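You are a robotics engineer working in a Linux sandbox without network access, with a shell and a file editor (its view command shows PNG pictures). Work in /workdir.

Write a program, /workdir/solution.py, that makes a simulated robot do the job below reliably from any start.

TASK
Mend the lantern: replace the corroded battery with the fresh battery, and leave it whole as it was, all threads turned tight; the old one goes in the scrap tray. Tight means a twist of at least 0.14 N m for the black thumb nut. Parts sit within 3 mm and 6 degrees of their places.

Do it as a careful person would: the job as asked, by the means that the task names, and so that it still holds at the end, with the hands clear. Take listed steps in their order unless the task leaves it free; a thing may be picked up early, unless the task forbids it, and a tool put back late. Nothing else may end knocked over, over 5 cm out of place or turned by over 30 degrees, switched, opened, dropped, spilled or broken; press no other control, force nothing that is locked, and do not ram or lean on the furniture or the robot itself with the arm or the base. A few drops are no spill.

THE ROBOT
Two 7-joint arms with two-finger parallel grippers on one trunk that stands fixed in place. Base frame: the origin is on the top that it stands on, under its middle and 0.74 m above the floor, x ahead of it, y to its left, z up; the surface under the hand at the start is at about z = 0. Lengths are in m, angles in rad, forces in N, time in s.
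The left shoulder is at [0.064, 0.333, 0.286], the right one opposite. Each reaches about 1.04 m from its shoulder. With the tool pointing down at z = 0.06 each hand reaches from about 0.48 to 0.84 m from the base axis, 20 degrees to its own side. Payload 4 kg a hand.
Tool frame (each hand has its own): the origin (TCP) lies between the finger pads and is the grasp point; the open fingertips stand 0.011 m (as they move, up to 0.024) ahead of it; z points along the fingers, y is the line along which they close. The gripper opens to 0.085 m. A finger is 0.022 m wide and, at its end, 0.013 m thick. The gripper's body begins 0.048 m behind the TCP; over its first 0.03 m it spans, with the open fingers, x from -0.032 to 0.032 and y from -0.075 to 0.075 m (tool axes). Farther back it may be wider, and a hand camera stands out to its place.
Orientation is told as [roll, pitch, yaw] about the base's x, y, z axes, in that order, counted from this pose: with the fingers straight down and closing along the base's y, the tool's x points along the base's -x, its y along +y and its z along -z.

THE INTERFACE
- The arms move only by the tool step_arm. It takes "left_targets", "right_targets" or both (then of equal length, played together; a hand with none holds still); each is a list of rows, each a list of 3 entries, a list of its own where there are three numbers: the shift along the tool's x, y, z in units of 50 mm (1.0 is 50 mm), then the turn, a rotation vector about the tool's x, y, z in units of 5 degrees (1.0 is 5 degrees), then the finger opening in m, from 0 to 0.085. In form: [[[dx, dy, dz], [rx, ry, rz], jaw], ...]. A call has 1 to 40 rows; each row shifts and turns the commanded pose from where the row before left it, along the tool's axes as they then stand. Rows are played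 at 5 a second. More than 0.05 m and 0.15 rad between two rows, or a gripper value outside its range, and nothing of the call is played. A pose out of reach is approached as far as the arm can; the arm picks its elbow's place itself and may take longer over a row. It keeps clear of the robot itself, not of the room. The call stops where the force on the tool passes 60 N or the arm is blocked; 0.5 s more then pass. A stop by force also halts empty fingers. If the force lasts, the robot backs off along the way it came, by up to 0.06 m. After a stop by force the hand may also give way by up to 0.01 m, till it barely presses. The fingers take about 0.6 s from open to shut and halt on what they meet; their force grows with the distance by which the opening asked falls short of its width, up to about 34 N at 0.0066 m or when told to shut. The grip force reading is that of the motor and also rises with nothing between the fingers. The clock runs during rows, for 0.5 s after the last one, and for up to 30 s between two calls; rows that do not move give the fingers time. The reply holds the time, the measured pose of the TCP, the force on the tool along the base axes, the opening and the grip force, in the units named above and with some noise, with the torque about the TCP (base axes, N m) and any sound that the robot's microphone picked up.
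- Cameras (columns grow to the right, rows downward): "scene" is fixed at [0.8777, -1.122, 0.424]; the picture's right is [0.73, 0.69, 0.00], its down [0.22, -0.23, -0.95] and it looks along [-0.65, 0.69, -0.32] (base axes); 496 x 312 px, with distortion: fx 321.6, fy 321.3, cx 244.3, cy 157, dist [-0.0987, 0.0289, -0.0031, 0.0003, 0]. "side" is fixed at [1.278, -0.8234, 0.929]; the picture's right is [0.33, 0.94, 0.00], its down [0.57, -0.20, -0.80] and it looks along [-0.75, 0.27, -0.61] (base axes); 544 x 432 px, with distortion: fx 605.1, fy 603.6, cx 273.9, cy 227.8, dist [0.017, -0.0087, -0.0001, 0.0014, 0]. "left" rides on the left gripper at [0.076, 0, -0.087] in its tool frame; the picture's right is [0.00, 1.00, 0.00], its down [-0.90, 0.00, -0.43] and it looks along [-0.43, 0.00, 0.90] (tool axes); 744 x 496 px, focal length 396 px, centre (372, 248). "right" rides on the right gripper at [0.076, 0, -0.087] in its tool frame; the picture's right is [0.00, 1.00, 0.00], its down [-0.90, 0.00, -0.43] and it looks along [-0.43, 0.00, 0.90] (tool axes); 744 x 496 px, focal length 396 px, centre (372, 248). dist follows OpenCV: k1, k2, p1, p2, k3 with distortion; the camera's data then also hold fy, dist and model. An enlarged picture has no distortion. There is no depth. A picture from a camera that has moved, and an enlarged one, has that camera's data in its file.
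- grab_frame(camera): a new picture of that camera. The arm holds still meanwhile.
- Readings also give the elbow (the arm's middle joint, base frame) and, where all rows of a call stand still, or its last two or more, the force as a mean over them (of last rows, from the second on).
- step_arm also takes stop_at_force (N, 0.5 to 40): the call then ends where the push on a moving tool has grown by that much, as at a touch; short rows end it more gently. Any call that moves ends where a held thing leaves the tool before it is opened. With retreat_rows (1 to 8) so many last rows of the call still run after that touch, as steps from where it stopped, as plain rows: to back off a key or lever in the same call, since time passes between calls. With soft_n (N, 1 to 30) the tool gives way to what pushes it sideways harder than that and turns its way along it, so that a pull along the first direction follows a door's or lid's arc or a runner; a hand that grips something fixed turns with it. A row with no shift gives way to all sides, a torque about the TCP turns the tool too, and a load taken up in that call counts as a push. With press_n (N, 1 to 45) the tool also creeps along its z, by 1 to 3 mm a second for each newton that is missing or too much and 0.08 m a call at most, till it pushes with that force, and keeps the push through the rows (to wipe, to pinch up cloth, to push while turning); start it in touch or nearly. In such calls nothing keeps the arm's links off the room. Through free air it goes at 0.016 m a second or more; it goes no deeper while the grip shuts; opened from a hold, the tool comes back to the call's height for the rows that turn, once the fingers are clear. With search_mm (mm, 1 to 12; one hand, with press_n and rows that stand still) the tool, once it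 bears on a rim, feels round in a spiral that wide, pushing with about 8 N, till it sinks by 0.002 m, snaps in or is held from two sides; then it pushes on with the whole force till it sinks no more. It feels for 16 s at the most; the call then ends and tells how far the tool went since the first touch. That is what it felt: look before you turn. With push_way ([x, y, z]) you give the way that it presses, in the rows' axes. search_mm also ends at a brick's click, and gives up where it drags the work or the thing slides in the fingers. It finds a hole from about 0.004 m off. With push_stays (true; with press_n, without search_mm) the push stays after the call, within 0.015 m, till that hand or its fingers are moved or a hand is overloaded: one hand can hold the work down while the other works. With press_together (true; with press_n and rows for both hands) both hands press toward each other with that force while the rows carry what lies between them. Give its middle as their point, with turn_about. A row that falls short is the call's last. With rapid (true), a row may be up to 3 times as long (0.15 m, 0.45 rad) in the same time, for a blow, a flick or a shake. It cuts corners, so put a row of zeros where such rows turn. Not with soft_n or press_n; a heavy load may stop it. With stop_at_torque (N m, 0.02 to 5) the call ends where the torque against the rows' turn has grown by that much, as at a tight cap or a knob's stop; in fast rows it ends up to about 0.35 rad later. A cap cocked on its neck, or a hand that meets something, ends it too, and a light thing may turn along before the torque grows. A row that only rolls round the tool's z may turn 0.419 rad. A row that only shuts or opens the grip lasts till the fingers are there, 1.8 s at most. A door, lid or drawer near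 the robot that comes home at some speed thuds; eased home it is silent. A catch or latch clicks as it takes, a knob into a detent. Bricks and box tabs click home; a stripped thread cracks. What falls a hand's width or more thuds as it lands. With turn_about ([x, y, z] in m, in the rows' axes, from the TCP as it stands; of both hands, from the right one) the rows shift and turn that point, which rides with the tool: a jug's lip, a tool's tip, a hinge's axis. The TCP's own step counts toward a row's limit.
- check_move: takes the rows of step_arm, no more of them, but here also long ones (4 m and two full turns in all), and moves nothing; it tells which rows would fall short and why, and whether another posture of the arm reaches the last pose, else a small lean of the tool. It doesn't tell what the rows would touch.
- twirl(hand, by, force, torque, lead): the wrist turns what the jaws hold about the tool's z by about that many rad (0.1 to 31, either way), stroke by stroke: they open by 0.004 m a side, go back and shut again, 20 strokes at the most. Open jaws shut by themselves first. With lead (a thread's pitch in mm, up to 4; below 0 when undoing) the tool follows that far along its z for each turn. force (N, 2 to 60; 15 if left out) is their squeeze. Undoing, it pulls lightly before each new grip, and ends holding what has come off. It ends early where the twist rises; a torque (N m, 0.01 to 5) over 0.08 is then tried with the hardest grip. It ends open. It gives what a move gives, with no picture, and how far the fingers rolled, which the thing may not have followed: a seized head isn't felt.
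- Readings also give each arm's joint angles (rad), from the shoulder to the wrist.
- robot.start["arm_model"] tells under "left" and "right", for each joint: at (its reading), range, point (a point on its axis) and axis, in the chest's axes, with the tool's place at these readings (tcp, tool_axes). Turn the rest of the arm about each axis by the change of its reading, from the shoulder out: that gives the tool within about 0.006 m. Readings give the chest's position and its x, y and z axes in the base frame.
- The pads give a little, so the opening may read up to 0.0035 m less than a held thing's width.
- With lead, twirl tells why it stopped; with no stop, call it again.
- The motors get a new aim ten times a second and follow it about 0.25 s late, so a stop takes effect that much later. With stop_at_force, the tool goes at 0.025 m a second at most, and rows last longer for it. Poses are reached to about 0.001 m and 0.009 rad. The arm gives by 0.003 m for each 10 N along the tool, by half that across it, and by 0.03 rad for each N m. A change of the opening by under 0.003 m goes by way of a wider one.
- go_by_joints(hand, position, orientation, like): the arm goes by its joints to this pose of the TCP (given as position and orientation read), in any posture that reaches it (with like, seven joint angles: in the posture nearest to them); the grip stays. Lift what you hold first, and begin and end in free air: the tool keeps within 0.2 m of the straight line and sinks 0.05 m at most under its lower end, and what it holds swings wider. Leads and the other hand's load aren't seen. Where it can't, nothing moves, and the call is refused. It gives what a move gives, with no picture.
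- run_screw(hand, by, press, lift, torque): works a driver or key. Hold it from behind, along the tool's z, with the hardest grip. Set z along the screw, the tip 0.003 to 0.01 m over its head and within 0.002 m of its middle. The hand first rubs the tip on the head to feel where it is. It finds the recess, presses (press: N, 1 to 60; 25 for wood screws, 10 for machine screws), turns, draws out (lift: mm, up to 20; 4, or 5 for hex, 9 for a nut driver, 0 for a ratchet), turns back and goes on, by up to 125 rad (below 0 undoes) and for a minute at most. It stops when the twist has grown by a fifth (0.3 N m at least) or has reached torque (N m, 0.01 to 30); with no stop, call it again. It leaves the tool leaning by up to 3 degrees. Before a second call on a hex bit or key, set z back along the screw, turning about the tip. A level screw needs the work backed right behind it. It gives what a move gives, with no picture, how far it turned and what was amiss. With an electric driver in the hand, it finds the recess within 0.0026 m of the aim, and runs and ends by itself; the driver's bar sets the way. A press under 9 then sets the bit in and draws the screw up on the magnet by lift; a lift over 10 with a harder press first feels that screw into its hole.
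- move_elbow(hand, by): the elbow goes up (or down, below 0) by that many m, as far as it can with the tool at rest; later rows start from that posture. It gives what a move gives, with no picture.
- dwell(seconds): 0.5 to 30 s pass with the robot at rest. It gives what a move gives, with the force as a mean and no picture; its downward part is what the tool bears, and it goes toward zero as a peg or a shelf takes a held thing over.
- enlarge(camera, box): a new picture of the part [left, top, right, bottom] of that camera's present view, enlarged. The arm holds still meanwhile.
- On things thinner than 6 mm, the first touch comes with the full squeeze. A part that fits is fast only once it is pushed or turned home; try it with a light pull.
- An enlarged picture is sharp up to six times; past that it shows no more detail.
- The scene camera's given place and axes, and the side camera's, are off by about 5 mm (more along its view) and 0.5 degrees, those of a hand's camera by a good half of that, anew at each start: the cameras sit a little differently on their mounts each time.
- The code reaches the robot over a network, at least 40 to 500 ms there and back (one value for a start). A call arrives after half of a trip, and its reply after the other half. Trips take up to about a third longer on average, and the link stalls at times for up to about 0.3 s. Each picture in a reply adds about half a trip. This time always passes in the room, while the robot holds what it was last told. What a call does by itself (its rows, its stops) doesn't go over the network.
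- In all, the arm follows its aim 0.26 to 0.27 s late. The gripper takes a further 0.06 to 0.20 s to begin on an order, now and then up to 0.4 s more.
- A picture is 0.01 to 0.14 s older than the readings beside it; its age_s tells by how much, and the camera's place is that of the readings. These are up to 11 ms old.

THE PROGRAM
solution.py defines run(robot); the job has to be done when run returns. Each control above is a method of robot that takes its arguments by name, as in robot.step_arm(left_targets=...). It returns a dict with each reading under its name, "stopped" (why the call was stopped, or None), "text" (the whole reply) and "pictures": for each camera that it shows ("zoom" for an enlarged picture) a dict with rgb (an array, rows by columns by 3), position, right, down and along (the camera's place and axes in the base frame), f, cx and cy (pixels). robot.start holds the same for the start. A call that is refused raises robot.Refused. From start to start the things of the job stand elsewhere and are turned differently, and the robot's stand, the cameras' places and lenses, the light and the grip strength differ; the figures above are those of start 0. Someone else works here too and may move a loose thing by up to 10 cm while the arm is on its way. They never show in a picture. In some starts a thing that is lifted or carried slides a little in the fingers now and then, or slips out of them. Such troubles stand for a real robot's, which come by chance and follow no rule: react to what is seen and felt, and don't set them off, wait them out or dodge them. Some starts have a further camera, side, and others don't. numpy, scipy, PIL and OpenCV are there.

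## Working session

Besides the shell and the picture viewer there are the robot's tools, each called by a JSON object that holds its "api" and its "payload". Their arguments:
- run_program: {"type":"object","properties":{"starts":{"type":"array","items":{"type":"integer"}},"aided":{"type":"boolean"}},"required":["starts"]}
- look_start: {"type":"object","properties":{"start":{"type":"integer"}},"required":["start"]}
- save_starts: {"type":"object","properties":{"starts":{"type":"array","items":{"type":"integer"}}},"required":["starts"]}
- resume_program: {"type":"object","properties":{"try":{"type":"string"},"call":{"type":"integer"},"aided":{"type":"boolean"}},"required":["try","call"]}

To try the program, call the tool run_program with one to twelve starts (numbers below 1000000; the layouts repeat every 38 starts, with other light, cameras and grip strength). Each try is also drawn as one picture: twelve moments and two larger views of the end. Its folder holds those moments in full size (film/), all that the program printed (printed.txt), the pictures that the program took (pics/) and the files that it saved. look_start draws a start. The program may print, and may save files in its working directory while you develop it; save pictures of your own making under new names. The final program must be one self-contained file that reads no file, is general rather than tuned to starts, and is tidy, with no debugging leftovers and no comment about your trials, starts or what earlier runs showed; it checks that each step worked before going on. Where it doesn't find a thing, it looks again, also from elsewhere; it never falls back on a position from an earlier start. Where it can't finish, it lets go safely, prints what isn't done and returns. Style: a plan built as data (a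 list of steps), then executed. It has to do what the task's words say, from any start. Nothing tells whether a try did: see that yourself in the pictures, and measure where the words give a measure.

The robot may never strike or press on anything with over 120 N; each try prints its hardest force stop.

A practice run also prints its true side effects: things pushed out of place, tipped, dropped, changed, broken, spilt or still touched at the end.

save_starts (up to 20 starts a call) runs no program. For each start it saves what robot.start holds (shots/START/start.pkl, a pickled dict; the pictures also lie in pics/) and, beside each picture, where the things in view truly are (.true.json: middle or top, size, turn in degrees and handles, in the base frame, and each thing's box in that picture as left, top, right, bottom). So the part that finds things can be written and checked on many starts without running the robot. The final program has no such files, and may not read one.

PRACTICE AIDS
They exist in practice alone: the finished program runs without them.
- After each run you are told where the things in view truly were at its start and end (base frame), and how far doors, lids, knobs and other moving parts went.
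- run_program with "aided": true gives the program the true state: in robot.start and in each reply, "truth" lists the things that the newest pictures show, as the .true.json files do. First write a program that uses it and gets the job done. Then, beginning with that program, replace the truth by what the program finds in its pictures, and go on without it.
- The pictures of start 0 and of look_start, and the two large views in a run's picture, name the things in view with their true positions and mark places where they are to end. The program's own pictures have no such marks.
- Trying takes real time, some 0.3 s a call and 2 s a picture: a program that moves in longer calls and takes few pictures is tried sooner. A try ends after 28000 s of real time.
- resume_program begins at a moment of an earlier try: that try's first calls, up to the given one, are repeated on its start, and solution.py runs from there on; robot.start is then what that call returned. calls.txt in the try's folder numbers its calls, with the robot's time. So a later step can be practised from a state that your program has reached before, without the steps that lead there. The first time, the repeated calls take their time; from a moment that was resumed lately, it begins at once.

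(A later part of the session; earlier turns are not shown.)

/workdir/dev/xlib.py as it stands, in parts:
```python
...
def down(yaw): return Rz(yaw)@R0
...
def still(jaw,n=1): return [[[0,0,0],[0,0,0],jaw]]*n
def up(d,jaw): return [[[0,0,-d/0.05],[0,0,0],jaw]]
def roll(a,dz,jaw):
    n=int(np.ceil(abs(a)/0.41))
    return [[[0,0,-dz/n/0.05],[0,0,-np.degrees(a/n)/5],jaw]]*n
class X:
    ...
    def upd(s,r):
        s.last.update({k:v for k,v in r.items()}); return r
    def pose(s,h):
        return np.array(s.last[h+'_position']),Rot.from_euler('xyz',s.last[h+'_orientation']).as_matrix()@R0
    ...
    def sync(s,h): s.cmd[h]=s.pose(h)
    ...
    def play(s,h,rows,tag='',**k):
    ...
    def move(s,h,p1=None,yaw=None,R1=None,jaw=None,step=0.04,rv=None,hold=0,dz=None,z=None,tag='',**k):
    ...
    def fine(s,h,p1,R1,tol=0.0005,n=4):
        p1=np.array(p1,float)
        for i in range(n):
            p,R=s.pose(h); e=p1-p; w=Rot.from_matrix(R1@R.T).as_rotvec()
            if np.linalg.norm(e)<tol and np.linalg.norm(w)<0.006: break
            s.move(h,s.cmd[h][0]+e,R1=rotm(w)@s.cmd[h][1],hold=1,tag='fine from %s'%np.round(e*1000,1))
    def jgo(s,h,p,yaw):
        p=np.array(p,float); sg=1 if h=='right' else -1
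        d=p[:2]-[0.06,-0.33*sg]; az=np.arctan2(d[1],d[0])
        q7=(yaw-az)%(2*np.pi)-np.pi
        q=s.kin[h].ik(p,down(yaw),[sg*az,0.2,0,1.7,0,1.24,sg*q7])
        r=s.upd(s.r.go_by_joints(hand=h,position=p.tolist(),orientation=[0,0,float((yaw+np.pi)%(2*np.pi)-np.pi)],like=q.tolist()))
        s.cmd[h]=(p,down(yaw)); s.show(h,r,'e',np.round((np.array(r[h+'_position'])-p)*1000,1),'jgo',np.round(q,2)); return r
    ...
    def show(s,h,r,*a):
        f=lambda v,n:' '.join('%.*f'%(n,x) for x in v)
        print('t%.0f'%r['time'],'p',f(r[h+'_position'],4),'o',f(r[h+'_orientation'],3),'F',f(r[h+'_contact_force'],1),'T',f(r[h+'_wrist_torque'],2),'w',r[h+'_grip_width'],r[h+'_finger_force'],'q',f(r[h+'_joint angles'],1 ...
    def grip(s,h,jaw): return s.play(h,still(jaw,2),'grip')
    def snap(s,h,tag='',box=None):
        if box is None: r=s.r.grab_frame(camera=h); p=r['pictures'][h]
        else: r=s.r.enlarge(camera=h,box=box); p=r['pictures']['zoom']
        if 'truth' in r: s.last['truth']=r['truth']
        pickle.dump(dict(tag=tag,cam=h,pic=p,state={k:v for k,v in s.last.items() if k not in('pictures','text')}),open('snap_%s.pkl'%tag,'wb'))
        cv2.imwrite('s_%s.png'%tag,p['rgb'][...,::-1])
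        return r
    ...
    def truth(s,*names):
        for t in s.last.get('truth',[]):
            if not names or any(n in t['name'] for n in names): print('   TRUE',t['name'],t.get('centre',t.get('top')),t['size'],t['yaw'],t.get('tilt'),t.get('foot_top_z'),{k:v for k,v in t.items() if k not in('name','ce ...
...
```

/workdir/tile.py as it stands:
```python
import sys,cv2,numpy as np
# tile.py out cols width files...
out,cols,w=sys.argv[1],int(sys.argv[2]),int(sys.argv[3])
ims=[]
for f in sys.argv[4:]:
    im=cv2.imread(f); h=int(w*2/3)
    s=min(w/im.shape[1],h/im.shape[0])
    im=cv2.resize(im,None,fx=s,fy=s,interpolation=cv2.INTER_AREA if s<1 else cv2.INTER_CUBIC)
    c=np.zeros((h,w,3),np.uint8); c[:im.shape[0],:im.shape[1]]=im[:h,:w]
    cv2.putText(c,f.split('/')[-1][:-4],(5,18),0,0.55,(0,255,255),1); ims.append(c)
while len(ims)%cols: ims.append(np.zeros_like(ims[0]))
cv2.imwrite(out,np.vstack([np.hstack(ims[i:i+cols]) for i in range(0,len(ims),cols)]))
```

```bash
cd /workdir; R=$(ls -d runs/* | tail -1); cat $R/printed.txt | sed 's/ q .* e / e /; s/\[0.105, 0.047, 0.047\]//' | cut -c1-160 | tail -n +9 | head -42; python tile.py pics/t.png 4 470 $R/s_fg.png $R/s_fh0.png $R/s_fh3.png $R/s_fr2.png $R/s_fr3.png $R/s_fr4.png $R/s_fr5.png $R/s_fr6.png
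```

```text
t501 p 0.5208 -0.4694 0.0683 o 0.000 -0.002 2.403 F 0.3 -0.7 0.7 T 0.01 0.01 0.00 w 0.0809 0.0 e [0. 0. 0.] grip
t502 p 0.5184 -0.4697 0.1587 o 0.000 -0.002 2.403 F -0.3 0.0 0.6 T 0.01 -0.02 0.02 w 0.0809 0.0 e [-2.4 -0.3  0.4] 
   TRUE fresh battery [0.587, -0.566, 0.024]  21.0 0 [0.0, 0.047] 
   TRUE clear lantern globe [0.52, -0.469, 0.035] [0.058, 0.058, 0.07] -117.0 0 [0.0, 0.07] 
t505 p 0.5875 -0.5668 0.1516 o -0.005 -0.094 -2.774 F 0.7 -0.6 -0.6 T -0.01 0.05 -0.03 w 0.0607 0.0 e [-0.6 -1.2 -0.3] 
t506 p 0.5876 -0.5654 0.0925 o -0.002 -0.094 -2.775 F 0.1 -0.2 0.6 T -0.02 -0.01 -0.03 w 0.0607 0.1 e [-0.5  0.2  0.6] 
t507 p 0.5876 -0.5651 0.0909 o 0.000 -0.103 -2.775 F 0.1 1.0 -0.1 T 0.02 0.03 0.00 w 0.0607 0.1 e [-1.   0.6 -0.5] fine from [ 0.5 -0.2 -0.6]
t510 p 0.5866 -0.5654 0.0504 o 0.000 -0.103 -2.775 F 0.4 0.2 0.6 T 0.00 0.00 -0.05 w 0.0607 0.0 e [-1.5  0.2 -1.5] 
   TRUE fresh battery [0.587, -0.566, 0.024]  21.0 0 [0.0, 0.047] 
t512 p 0.5868 -0.5655 0.0510 o 0.002 -0.101 -2.775 F 0.4 0.4 -0.6 T 0.01 0.11 -0.01 w 0.047 33.7 e [-1.3  0.1 -0.9] grip
t513 p 0.5866 -0.5649 0.0788 o -0.002 -0.105 -2.775 F -0.1 0.2 -6.4 T 0.02 -0.01 0.01 w 0.047 33.6 e [-1.5  0.7 -3.1] 
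   TRUE fresh battery [0.588, -0.566, 0.054]  21.0 0 [0.031, 0.078] 
t524 p 0.5871 -0.5657 0.0815 o 0.002 -0.101 -2.775 F 0.1 -0.7 -4.2 T -0.02 -0.01 0.02 w 0.047 33.3 q -0.4 0.9 0.0 1.2 0.1 1.1 0.7 
   TRUE fresh battery [0.587, -0.566, 0.054]  21.0 0 [0.03, 0.077] 
t535 p 0.5871 -0.5657 0.0815 o 0.002 -0.101 -2.775 F -0.8 -0.1 -5.0 T 0.03 0.01 -0.02 w 0.047 33.7 q -0.4 0.9 0.0 1.2 0.1 1.1 0.7 
   TRUE fresh battery [0.587, -0.566, 0.054]  21.0 0 [0.03, 0.077] 
t546 p 0.5871 -0.5657 0.0815 o 0.002 -0.101 -2.775 F 0.5 0.7 -4.6 T 0.01 0.02 -0.02 w 0.047 33.7 q -0.4 0.9 0.0 1.2 0.1 1.1 0.7 
   TRUE fresh battery [0.587, -0.566, 0.054]  21.0 0 [0.03, 0.077] 
t557 p 0.5871 -0.5657 0.0815 o 0.002 -0.101 -2.775 F 0.4 -0.3 -5.0 T 0.01 -0.02 0.01 w 0.047 33.6 q -0.4 0.9 0.0 1.2 0.1 1.1 0.7 
t559 p 0.5857 -0.5656 0.2565 o -0.002 -0.103 -2.775 F -0.7 0.0 -6.1 T -0.01 0.00 0.02 w 0.047 33.9 e [-2.4 -0.  -3.5] 
   TRUE fresh battery [0.586, -0.566, 0.23]  21.0 0 [0.206, 0.253] 
t564 p 0.2751 -0.4139 0.2528 o 0.002 -0.103 1.103 F 0.1 -0.6 -4.5 T -0.01 0.01 -0.02 w 0.047 33.8 e [-0.6 -0.3 -4.1] 
   TRUE red lantern body [0.276, -0.413, 0.08] [0.156, 0.1, 0.159] -117.0 0 [0.0, 0.159] 
   TRUE fresh battery [0.275, -0.414, 0.225]  -117.0 0 [0.202, 0.249] 
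t566 p 0.2732 -0.4142 0.2241 o 0.002 -0.103 1.103 F -0.1 -0.4 -4.3 T -0.01 -0.01 0.03 w 0.047 33.5 e [-2.5 -0.6 -0.9] 
t567 p 0.2756 -0.4134 0.2246 o 0.002 -0.103 1.094 F 0.0 -0.9 -3.8 T -0.01 0.01 0.01 w 0.047 34.3 e [-2.5 -0.5 -1.3] fine from [2.5 0.6 0.9]
t568 p 0.2760 -0.4141 0.2253 o -0.007 -0.099 1.103 F 0.1 0.5 -5.2 T 0.01 -0.01 -0.02 w 0.047 33.9 e [-2.2 -1.  -1. ] fine from [ 0.1 -0.2  0.4]
   TRUE red lantern body [0.276, -0.413, 0.08] [0.156, 0.1, 0.159] -117.0 0 [0.0, 0.159] 
   TRUE fresh battery [0.276, -0.415, 0.198]  -117.0 0 [0.174, 0.221] 
t574 p 0.2763 -0.4127 0.1105 o -0.007 -0.099 1.103 F -0.1 0.2 -4.4 T 0.00 0.03 0.01 w 0.0466 33.5 e [-1.9  0.4  0.5] 
t575 p 0.2772 -0.4131 0.1103 o 0.002 -0.103 1.103 F -1.2 0.2 -4.4 T -0.01 0.03 -0.01 w 0.0466 33.8 e [-0.3  0.9  0.8] fine from [-0.6 -0.9 -0.5]
t576 p 0.2752 -0.4144 0.1094 o 0.005 -0.094 1.093 F 0.3 -0.1 -4.6 T -0.01 0.01 0.01 w 0.0466 32.8 e [-0.8  0.   0.2] fine from [-1.5 -0.5 -0.3]
   TRUE red lantern body [0.276, -0.413, 0.08] [0.156, 0.1, 0.159] -117.0 0 [0.0, 0.159] 
   TRUE fresh battery [0.275, -0.415, 0.081]  -117.0 1 [0.057, 0.105] 
t578 p 0.2749 -0.4145 0.1031 o 0.005 -0.094 1.093 F 0.0 0.3 -4.2 T 0.01 0.01 -0.01 w 0.0466 33.5 e [-1.1 -0.1 -1.1] 
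t580 p 0.2746 -0.4161 0.0990 o 0.005 -0.094 1.093 F 1.1 -0.2 -4.7 T 0.01 -0.01 0.00 w 0.0466 33.3 e [-1.4 -1.7 -0.2] 
t582 p 0.2750 -0.4160 0.0950 o 0.003 -0.091 1.092 F -0.2 1.6 -1.7 T -0.16 0.05 -0.01 w 0.0466 33.7 e [-1.  -1.6  0.8] 
t583 p 0.2752 -0.4147 0.0915 o -0.005 -0.085 1.096 F 2.1 3.3 6.7 T -0.41 0.16 0.04 w 0.0466 33.0 e [-0.8 -0.3  2.3] 
t585 p 0.2757 -0.4144 0.0867 o -0.002 -0.086 1.096 F 1.3 3.3 4.5 T -0.39 0.20 -0.04 w 0.0466 34.3 e [-0.3  0.   2.5] 
t587 p 0.2753 -0.4151 0.0812 o -0.002 -0.085 1.093 F 0.6 1.5 4.1 T -0.35 0.25 -0.03 w 0.0466 33.7 e [-0.7 -0.7  2. ] 
t588 p 0.2756 -0.4148 0.0764 o -0.002 -0.084 1.092 F 0.6 0.9 4.6 T -0.41 0.23 -0.04 w 0.0466 33.8 e [-0.4 -0.4  2.2] 
t590 p 0.2755 -0.4153 0.0726 o 0.000 -0.087 1.093 F -1.5 1.1 11.3 T -0.28 0.23 -0.01 w 0.0466 34.3 e [-0.5 -0.9  3.4] 
```

View /workdir/pics/t.png

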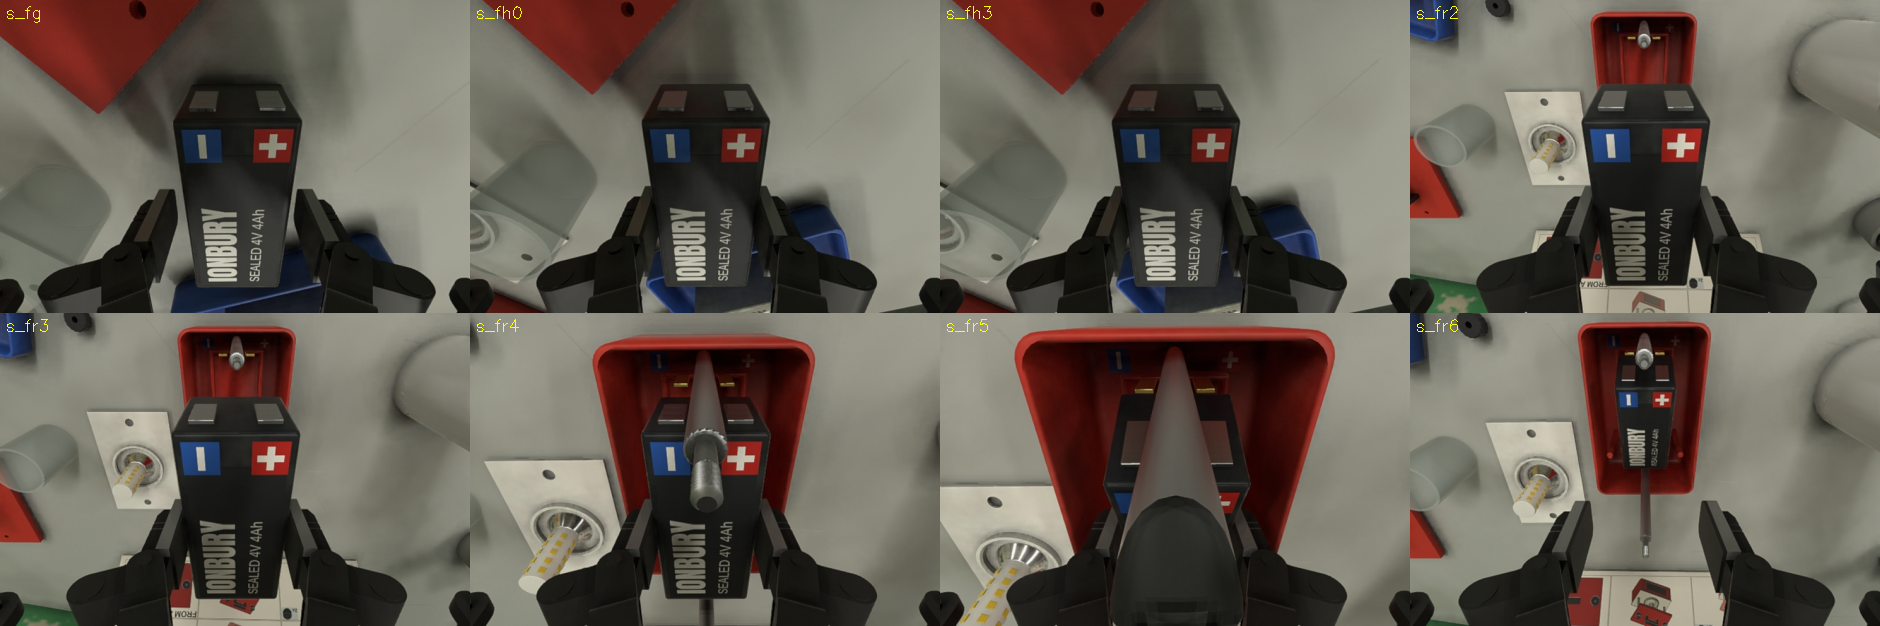

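```bash
cd /workdir; cat > dev/x9.py <<'EOF'
def run(robot):
    x=X(robot); h='right'; x.jaw[h]=0.085
    L=np.array([0.2762,-0.4125,0]); a=np.radians(-117); ex=np.array([np.cos(a),np.sin(a),0]); ey=np.array([-np.sin(a),np.cos(a),0]); ez=np.array([0,0,1.])
    x.move(h,z=0.25)
    def box(p,hw):
        P,R=x.pose(h); c=P+R@np.array([0.076,0,-0.087]); d=R.T@(p-c); al=d@[-0.431,0,0.9025]; u=372+396*d[1]/al; v=248+396*(d@[-0.9025,0,-0.431])/al
        return [int(u-hw),int(v-hw*2/3),int(u+hw),int(v+hw*2/3)]
    for i,(y,off) in enumerate([(a,-0.05*ex),(a+np.pi/2,0.04*ex-0.02*ey),(a+np.pi/2,0.0*ex-0.075*ey),(a+np.pi,0.03*ex+0.035*ey),(a+np.pi,-0.05*ex+0.03*ey)]):
        x.jgo(h,L+off+0.2*ez,y); x.snap(h,'e%d'%i); x.snap(h,'ez%d'%i,box(L+0.02*ez,126)); x.snap(h,'ec%d'%i,box(L+0.03*ez+0.053*ex,63))
    x.truth('body')
EOF
cat dev/xlib.py dev/x9.py > solution.py
```

```text
(no output)
```

{"api": "resume_program", "payload": {"try": "013_start0", "call": 204, "aided": true}}

```text
start 0: the program crashed; ended at 533 s after 21 calls; force stops 0; side effects: none; picture: runs/016_start0/film.png
truly, at the start (base frame, m): red lantern body middle [0.278, -0.412, 0.08], turned -118.0 degrees; fresh battery middle [0.553, -0.535, 0.024], turned 24.0 degrees; white lamp deck middle [0.278, -0.412, 0.101], turned -118.0 degrees; clear lantern globe middle [0.278, -0.412, 0.107], turned -118.0 degrees; red lantern hood middle [0.278, -0.412, 0.159], turned -118.0 degrees; black thumb nut middle [0.308, -0.356, 0.161], turned -118.0 degrees; black thumb nut middle [0.248, -0.468, 0.161], turned -118.0 degrees; scrap top [0.467, -0.662, 0.004], turned -46.0 degrees; leaflet middle [0.443, -0.074, 0.133], turned -29.0 degrees; scrap tray middle [0.467, -0.662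, 0.016], turned -46.0 degrees
truly, at the end (base frame, m): red lantern body middle [0.276, -0.413, 0.08], turned -117.0 degrees; fresh battery middle [0.553, -0.535, 0.024], turned 24.0 degrees; yellow hold-down bar middle [0.348, -0.618, 0.025], turned 45.0 degrees; white lamp deck middle [0.438, -0.392, 0.033], turned -117.0 degrees; clear lantern globe middle [0.638, -0.62, 0.035], turned -117.0 degrees; red lantern hood middle [0.68, -0.443, 0.022], turned -117.0 degrees; black thumb nut middle [0.38, -0.559, 0.009], turned -156.0 degrees; black thumb nut middle [0.29, -0.64, 0.009], turned -132.0 degrees; corroded battery middle [0.468, -0.662, 0.028], turned -46.0 degrees; leaflet middle [0.443, -0.074, 0.133], turned -29.0 degrees; scrap tray middle [0.468, -0.663, 0.016], turned -46.0 degrees
t476 p 0.5636 -0.5307 0.2495 o 0.004 -0.004 -2.726 F -0.9 0.0 -0.9 T -0.01 -0.02 -0.03 w 0.085 0.0 q -0.4 0.6 -0.0 1.2 0.0 1.3 0.8 e [ 0.2 -0.4 -0.5] 
t480 p 0.2984 -0.3685 0.2000 o 0.000 0.000 -2.042 F -0.3 -0.3 -0.1 T 0.05 -0.04 -0.01 w 0.085 0.2 q -0.3 -0.0 -0.1 2.3 -0.0 0.9 1.3 e [-0.5 -0.6  0. ] jgo [-0.16 -0.01  0.    2.26  0.    0.89  1.26]
t494 p 0.2403 -0.4396 0.2000 o -0.003 -0.003 -0.473 F 0.0 0.1 0.3 T -0.03 -0.03 -0.02 w 0.085 0.0 q -0.6 -0.1 -0.0 2.3 -0.0 0.9 -3.1 e [ 0.1 -0.5  0. ] jgo [-0.55 -0.08  0.    2.33  0.    0.9  -3.06]
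t514 p 0.2092 -0.3792 0.2003 o 0.003 0.000 -0.473 F 0.3 -0.4 -0.3 T 0.00 0.00 -0.01 w 0.085 0.0 q -0.3 -0.2 0.0 2.4 0.0 0.9 3.0 e [-0.2 -0.7  0.3] jgo [-0.32 -0.23  0.    2.43  0.    0.94  2.99]
t529 p 0.2938 -0.4554 0.2002 o 0.002 0.002 1.100 F 0.2 0.6 -1.1 T -0.01 -0.02 -0.01 w 0.085 0.1 q -0.5 0.0 -0.0 2.2 0.0 0.9 -1.6 e [ 0.  -0.3  0.2] jgo [-0.5   0.05  0.    2.2   0.    0.9  -1.54]
t532 p 0.3259 -0.3817 0.1997 o 0.002 0.002 1.102 F 0.7 0.1 -0.5 T 0.01 0.01 0.00 w 0.085 0.0 q -0.2 0.1 0.0 2.2 0.0 0.9 -1.8 e [ 0.3 -0.1 -0.3] jgo [-0.2   0.06  0.    2.19  0.    0.9  -1.84]
Traceback (most recent call last):
  File "solution.py", line 126, in run
    x.jgo(h,L+off+0.2*ez,y); x.snap(h,'e%d'%i); x.snap(h,'ez%d'%i,box(L+0.02*ez,126)); x.snap(h,'ec%d'%i,box(L+0.03*ez+0.053*ex,63))
                                                                                       ~~~~~~^^^^^^^^^^^^^^^^^^^^^^^^^^^^^^^^^^^^^^^
  File "solution.py", line 100, in snap
    else: r=s.r.enlarge(camera=h,box=box); p=r['pictures']['zoom']
            ~~~~~~~~~~~^^^^^^^^^^^^^^^^^^
  File "solution.py", line 30, in f
    t0=time.time(); r=getattr(s._r,n)(**k)
                      ~~~~~~~~~~~~~~~^^^^^
Refused: -36 is not a number from 0 to 496
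```

```bash
cd /workdir; R=$(ls -d runs/* | tail -1); python tile.py pics/t.png 3 620 $R/s_ez0.png $R/s_ez1.png $R/s_ez2.png $R/s_ec0.png $R/s_ec1.png $R/s_ec2.png $R/s_ez3.png $R/s_ez4.png $R/s_ec4.png
```

```text
[ WARN:0@0.121] global loadsave.cpp:275 findDecoder imread_('runs/016_start0/s_ec4.png'): can't open/read file: check file path/integrity
Traceback (most recent call last):
  File "/workdir/tile.py", line 7, in <module>
    s=min(w/im.shape[1],h/im.shape[0])
            ^^^^^^^^
AttributeError: 'NoneType' object has no attribute 'shape'
```

View /workdir/pics/t.png

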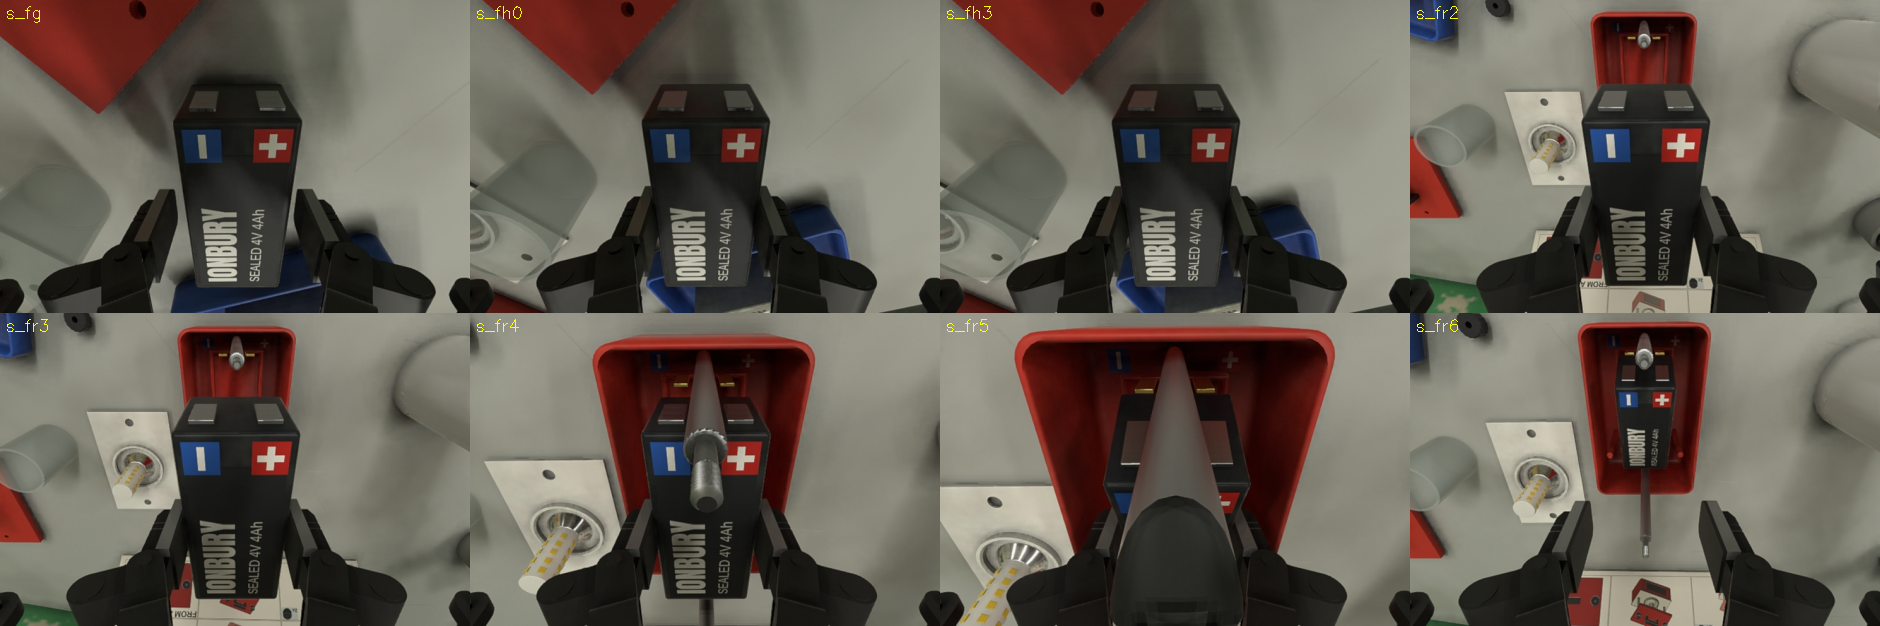

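```bash
cd /workdir; R=$(ls -d runs/* | tail -1); python tile.py pics/t.png 3 620 $R/s_ez0.png $R/s_ez1.png $R/s_ez2.png $R/s_ec0.png $R/s_ec1.png $R/s_ec2.png $R/s_ez3.png $R/s_ez4.png $R/s_ec3.png
```

```text
(no output)
```

View /workdir/pics/t.png

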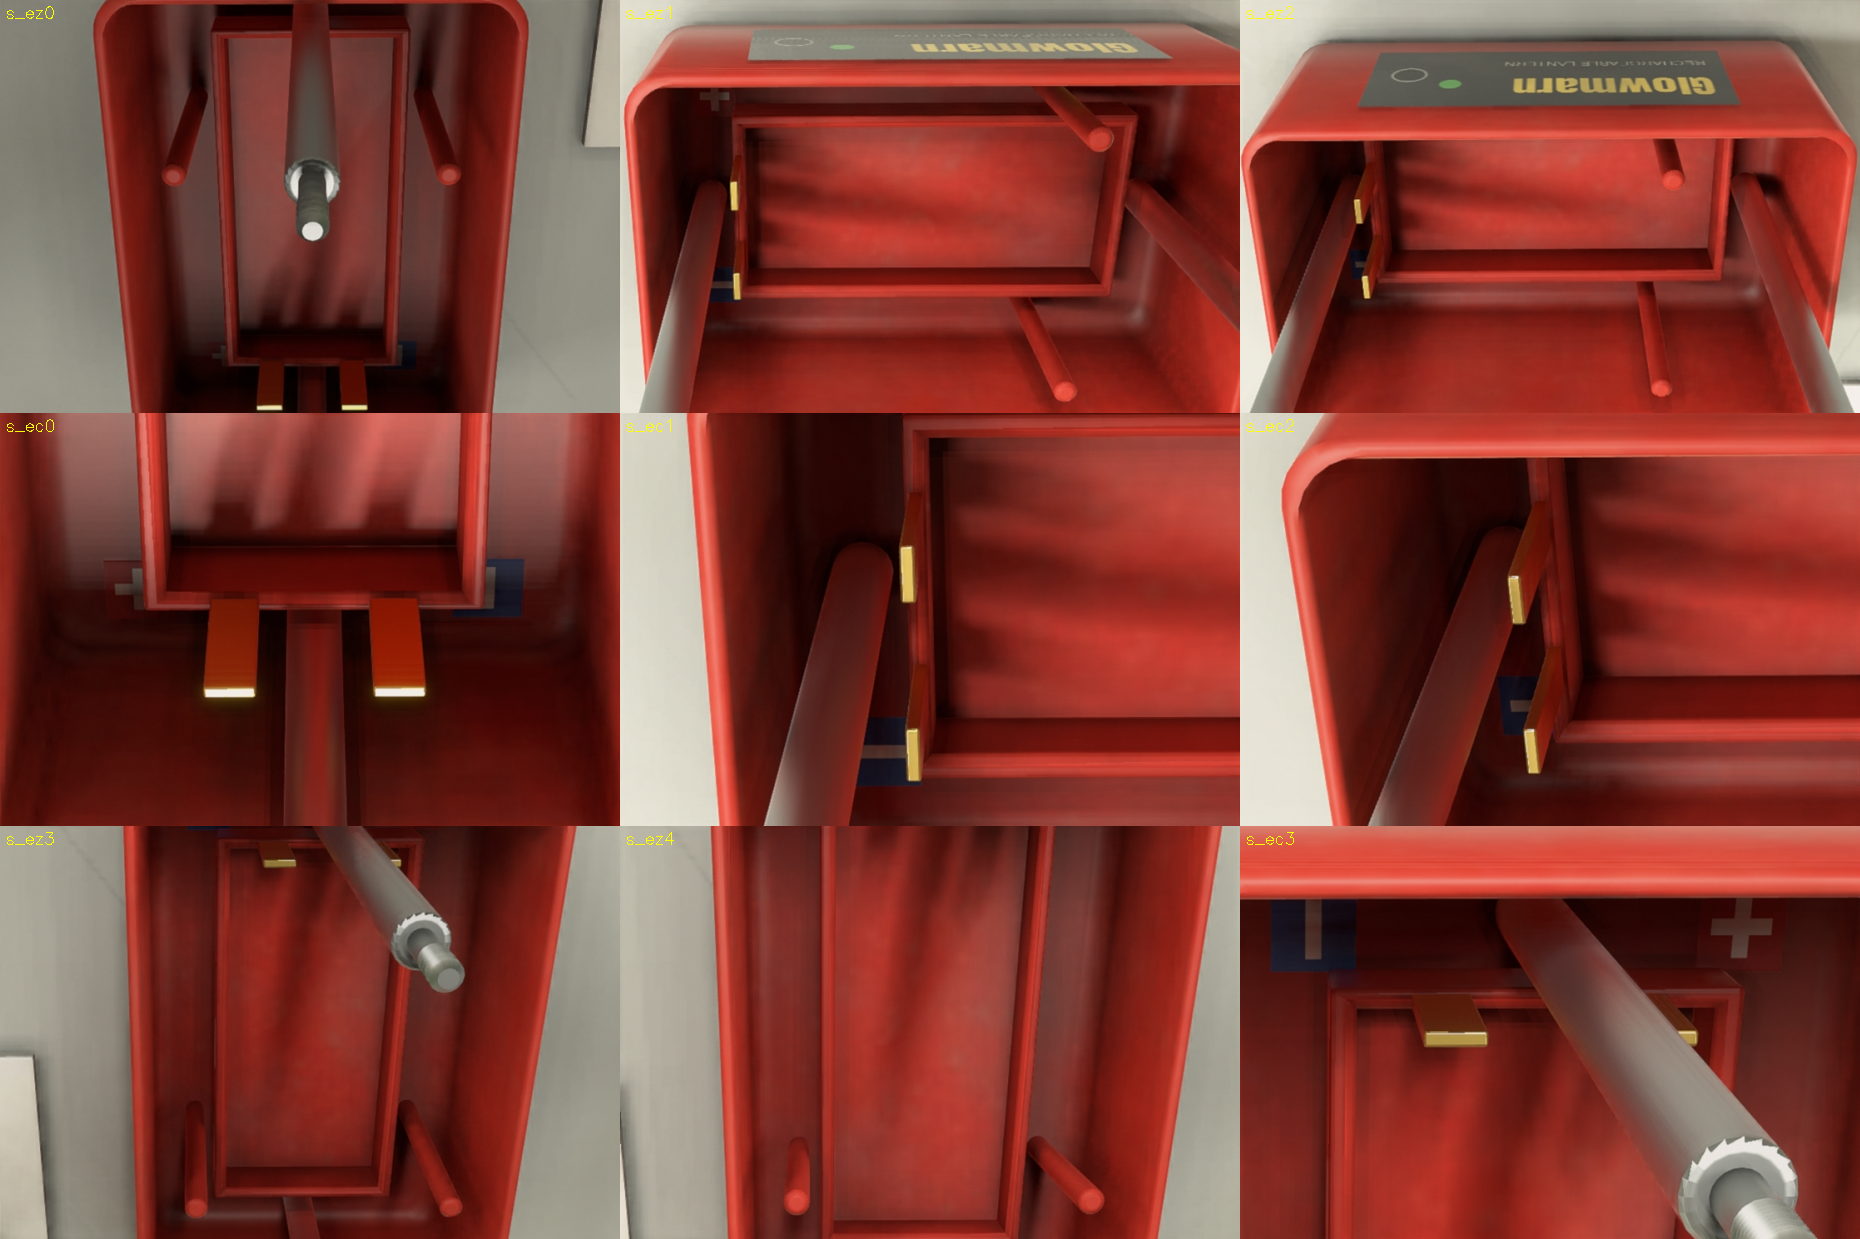

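```bash
cd /workdir; sed -n 76,90p runs/009_start0/calls.txt; cat dev/x4.py | head -40; grep -h twirl runs/00[5-8]*/log.jsonl | python -c "
import sys,json
for l in sys.stdin:
    d=json.loads(l)
    if d['call']=='twirl': print(d['args'],round(d['real']),d['reply']['right_joint angles'],d['reply']['text'][-300:].split('\n')[-2:])
"
```

```text
76 239.5 s step_arm
77 246.2 s go_by_joints
78 247.1 s step_arm
79 249.2 s step_arm
80 251.1 s step_arm
81 252.4 s step_arm
82 253.5 s step_arm
83 255.5 s step_arm
84 261.5 s go_by_joints
85 261.8 s grab_frame
86 262.1 s enlarge
87 263.2 s step_arm
88 264.1 s step_arm
89 265.3 s step_arm
90 266.4 s step_arm
def unscrew(x,h,N,tag,y0):
    x.jgo(h,[N[0],N[1],0.24],y0)
    x.move(h,z=0.177,jaw=0.036,hold=1); x.fine(h,[N[0],N[1],0.177],down(y0))
    A=4.4;G=0.018
    for i in range(16):
        r=x.play(h,still(G)+roll(A/2,0,G)+up(0.0008*A/6.283,G)+roll(A/2,0,G),'stroke %d'%i)
        if i>=6:
            r=x.play(h,up(0.002,G)+still(G,3),'pull')
            if r[h+'_contact_force'][2]>-2:
                r=x.play(h,up(0.002,G)+still(G,3),'pull more')
                if r[h+'_contact_force'][2]>-2: break
                x.play(h,up(-0.002,G))
            x.play(h,up(-0.002,G))
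            x.snap('side',tag+'s%d'%i,[250,175,350,250]); x.truth('nut')
        x.play(h,still(0.032)+roll(-A,0,0.032))
    x.move(h,dz=0.02,hold=1); x.snap(h,tag+'off'); x.truth('nut','body')
    x.move(h,z=0.24)
def run(robot):
    x=X(robot); h='right'; T0=time.time()
    L=np.array([0.278,-0.412,0.152]); a=np.radians(-118); ex=np.array([np.cos(a),np.sin(a),0]); ey=np.array([-np.sin(a),np.cos(a),0])
    for k,s in enumerate((1,-1)):
        N=L+s*0.064*ex; az=np.arctan2(N[1]+0.33,N[0]-0.06)
        unscrew(x,h,N,'n%d'%k,az+np.pi-2.2)
        P=[(0.29,-0.64),(0.24,-0.58)][k]
        x.jgo(h,[*P,0.24],2.5)
        x.put(h,P,0.02,0.04)
        x.snap(h,'n%dpark'%k); x.truth('nut')
        x.move(h,z=0.24)
    x.jgo(h,x.vpos(L,0.2,a+np.pi),a+np.pi); x.snap(h,'nonuts'); x.truth('body')
    x.snap(h,'nonutz',[310,40,434,123])
    x.snap('side','nonut_s',[250,175,350,250])
    print('end',time.time()-T0)
```

```bash
cd /workdir; grep -l twirl runs/*/calls.txt; cat > dev/x10.py <<'EOF'
def fetch(x,h,P,N,tag,off):
    az=np.arctan2(N[1]+0.33,N[0]-0.06); y0=az+np.pi+1.5
    x.jgo(h,[P[0],P[1],0.24],2.4); x.move(h,z=0.06,jaw=0.036); x.fine(h,[P[0],P[1],0.06],down(2.4),n=1); x.move(h,z=0.026,step=0.01); x.grip(h,0.018); x.move(h,z=0.24); x.snap(h,tag+'held'); x.truth('nut','body')
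    x.jgo(h,[N[0]+off,N[1],0.2],y0); x.snap(h,tag+'over'); x.truth('nut','body')
    x.move(h,z=0.175,step=0.001,stop_at_force=3); x.snap(h,tag+'on'); x.truth('nut')
def run(robot):
    x=X(robot); h='right'; x.jaw[h]=0.036
    L=np.array([0.2765,-0.4118,0]); a=np.radians(-117); ex=np.array([np.cos(a),np.sin(a),0])
    x.move(h,z=0.25)
    fetch(x,h,(0.38,-0.559),L-0.064*ex,'a',0)
    for i in range(3):
        r=x.upd(x.r.twirl(hand=h,by=[6,18,31][i],force=15,torque=0.22,lead=0.8)); x.sync(h); x.show(h,r); x.snap(h,'tw%d'%i); x.truth('nut')
    x.jaw[h]=0.034; x.move(h,z=0.25)
    fetch(x,h,(0.29,-0.64),L+0.064*ex,'b',0.001)
    G=0.018
    for i in range(18):
        r=x.play(h,still(G)+up(-0.0004,G)+roll(-3,0,G),'stroke %d'%i,stop_at_torque=0.12)
        if r['stopped']: break
        if i in(0,1,2):
            x.play(h,up(0.002,G)+still(G,3),'pull'); x.play(h,up(-0.002,G))
        x.play(h,still(0.032)+roll(3,0,0.032))
    x.snap(h,'run'); x.truth('nut')
    x.grip(h,0)
    for i in range(14):
        r=x.play(h,roll(-0.06,0,0)+still(0,3),'tight')
        if abs(r[h+'_wrist_torque'][2])>0.45: break
    x.grip(h,0.034); x.move(h,z=0.25); x.snap(h,'end'); x.truth('nut','body')
EOF
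cat dev/xlib.py dev/x10.py > solution.py
```

```text
runs/006_start0/calls.txt
```

{"api": "resume_program", "payload": {"try": "009_start0", "call": 86, "aided": true}}

```text
start 0: the program ran to its end; ended at 530 s after 91 calls; force stops 0; side effects: none; picture: runs/017_start0/film.png
truly, at the start (base frame, m): red lantern body middle [0.278, -0.412, 0.08], turned -118.0 degrees; fresh battery middle [0.553, -0.535, 0.024], turned 24.0 degrees; white lamp deck middle [0.278, -0.412, 0.101], turned -118.0 degrees; clear lantern globe middle [0.278, -0.412, 0.107], turned -118.0 degrees; red lantern hood middle [0.278, -0.412, 0.159], turned -118.0 degrees; black thumb nut middle [0.308, -0.356, 0.161], turned -118.0 degrees; black thumb nut middle [0.248, -0.468, 0.161], turned -118.0 degrees; scrap top [0.467, -0.662, 0.004], turned -46.0 degrees; leaflet middle [0.443, -0.074, 0.133], turned -29.0 degrees; scrap tray middle [0.467, -0.662, 0.016], turned -46.0 degrees
truly, at the end (base frame, m): red lantern body middle [0.253, -0.414, 0.08], turned -133.0 degrees; fresh battery middle [0.553, -0.535, 0.024], turned 24.0 degrees; white lamp deck middle [0.253, -0.414, 0.101], turned -133.0 degrees; clear lantern globe middle [0.253, -0.414, 0.107], turned -133.0 degrees; red lantern hood middle [0.253, -0.413, 0.159], turned -133.0 degrees; black thumb nut middle [0.287, -0.387, 0.163], turned 11.0 degrees; black thumb nut middle [0.209, -0.474, 0.161], turned 35.0 degrees; scrap top [0.467, -0.662, 0.004], turned -46.0 degrees; leaflet middle [0.443, -0.074, 0.133], turned -29.0 degrees; scrap tray middle [0.467, -0.662, 0.016], turned -46.0 degrees
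402 F 0.6 0.2 -0.3 T 0.02 0.03 -0.02 w 0.0 27.8 q -0.4 0.0 0.3 2.3 -0.0 0.8 1.4 e [-0.1  0.6 -0.6] tight
t510 p 0.2479 -0.4691 0.1766 o 0.004 0.002 -2.459 F -0.4 -0.5 0.1 T -0.01 0.03 0.01 w 0.0 27.3 q -0.4 0.0 0.3 2.3 -0.0 0.8 1.3 e [-0.2 -0.8 -0.7] tight
t512 p 0.2480 -0.4691 0.1766 o 0.004 0.002 -2.517 F 0.7 -0.2 -0.6 T 0.00 0.03 -0.01 w 0.0 27.4 q -0.4 0.0 0.3 2.3 -0.0 0.8 1.3 e [-0.1 -0.8 -0.7] tight
t513 p 0.2479 -0.4691 0.1766 o 0.003 0.003 -2.577 F -0.1 0.0 0.8 T 0.01 0.03 -0.02 w 0.0 27.6 q -0.4 0.0 0.3 2.3 -0.0 0.8 1.2 e [-0.2 -0.8 -0.7] tight
t514 p 0.2478 -0.4692 0.1767 o 0.002 0.004 -2.639 F -0.7 -0.1 0.2 T 0.00 0.01 0.00 w 0.0 27.4 q -0.4 0.0 0.3 2.3 -0.0 0.8 1.2 e [-0.3 -0.9 -0.6] tight
t516 p 0.2479 -0.4689 0.1771 o 0.002 0.002 -2.695 F -1.8 -1.7 1.0 T 0.04 -0.02 0.09 w 0.0 27.4 q -0.4 0.0 0.3 2.3 -0.0 0.8 1.1 e [-0.2 -0.6 -0.2] tight
t518 p 0.2480 -0.4689 0.1776 o -0.002 0.003 -2.756 F -3.6 -2.0 2.2 T 0.05 -0.01 0.06 w 0.0 27.5 q -0.4 0.0 0.3 2.3 -0.0 0.8 1.0 e [-0.1 -0.6  0.3] tight
t519 p 0.2488 -0.4694 0.1777 o 0.000 -0.005 -2.817 F 0.3 -0.3 0.1 T -0.02 0.00 0.00 w 0.0 28.0 q -0.4 0.0 0.3 2.3 -0.0 0.8 1.0 e [ 0.7 -1.1  0.4] tight
t521 p 0.2488 -0.4694 0.1770 o -0.002 -0.005 -2.876 F -0.1 -0.4 2.0 T 0.05 0.01 0.00 w 0.0 27.6 q -0.4 0.0 0.3 2.3 -0.0 0.8 0.9 e [ 0.7 -1.1 -0.3] tight
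t522 p 0.2489 -0.4697 0.1768 o 0.002 -0.002 -2.941 F 0.2 0.1 -1.2 T -0.01 0.01 0.03 w 0.0 27.7 q -0.4 0.0 0.3 2.3 -0.0 0.8 0.8 e [ 0.8 -1.4 -0.5] tight
t524 p 0.2489 -0.4697 0.1766 o 0.002 -0.004 -3.002 F -1.1 0.2 0.9 T 0.01 -0.02 -0.01 w 0.0 27.1 q -0.4 0.0 0.3 2.3 -0.0 0.8 0.8 e [ 0.8 -1.4 -0.7] tight
t525 p 0.2489 -0.4697 0.1766 o 0.002 -0.004 -3.058 F 0.2 0.3 0.9 T 0.03 0.01 0.00 w 0.0 28.1 q -0.4 0.0 0.3 2.3 -0.0 0.8 0.7 e [ 0.8 -1.4 -0.7] tight
t527 p 0.2489 -0.4697 0.1766 o 0.002 -0.002 -3.121 F 0.1 0.1 0.1 T 0.00 -0.03 0.00 w 0.0 27.5 q -0.4 0.0 0.3 2.3 -0.0 0.8 0.7 e [ 0.8 -1.4 -0.7] tight
t528 p 0.2490 -0.4697 0.1766 o 0.002 -0.002 -3.121 F 0.9 0.6 0.8 T 0.00 0.00 0.00 w 0.0338 0.0 q -0.4 0.0 0.3 2.3 -0.0 0.8 0.7 e [ 0.9 -1.4 -0.7] grip
t529 p 0.2477 -0.4707 0.2517 o 0.003 0.000 -3.121 F 0.1 0.2 -0.5 T -0.02 0.02 0.01 w 0.0338 0.0 q -0.3 -0.1 0.3 2.2 0.0 1.1 0.6 e [-0.4 -2.4  1.7] 
   TRUE red lantern body [0.253, -0.414, 0.08] [0.156, 0.1, 0.159] -133.0 0 [0.0, 0.159] 
   TRUE black thumb nut [0.287, -0.387, 0.163] [0.022, 0.022, 0.018] 11.0 90 [0.149, 0.177] 
   TRUE black thumb nut [0.209, -0.474, 0.161] [0.022, 0.022, 0.018] 35.0 0 [0.152, 0.17]
```

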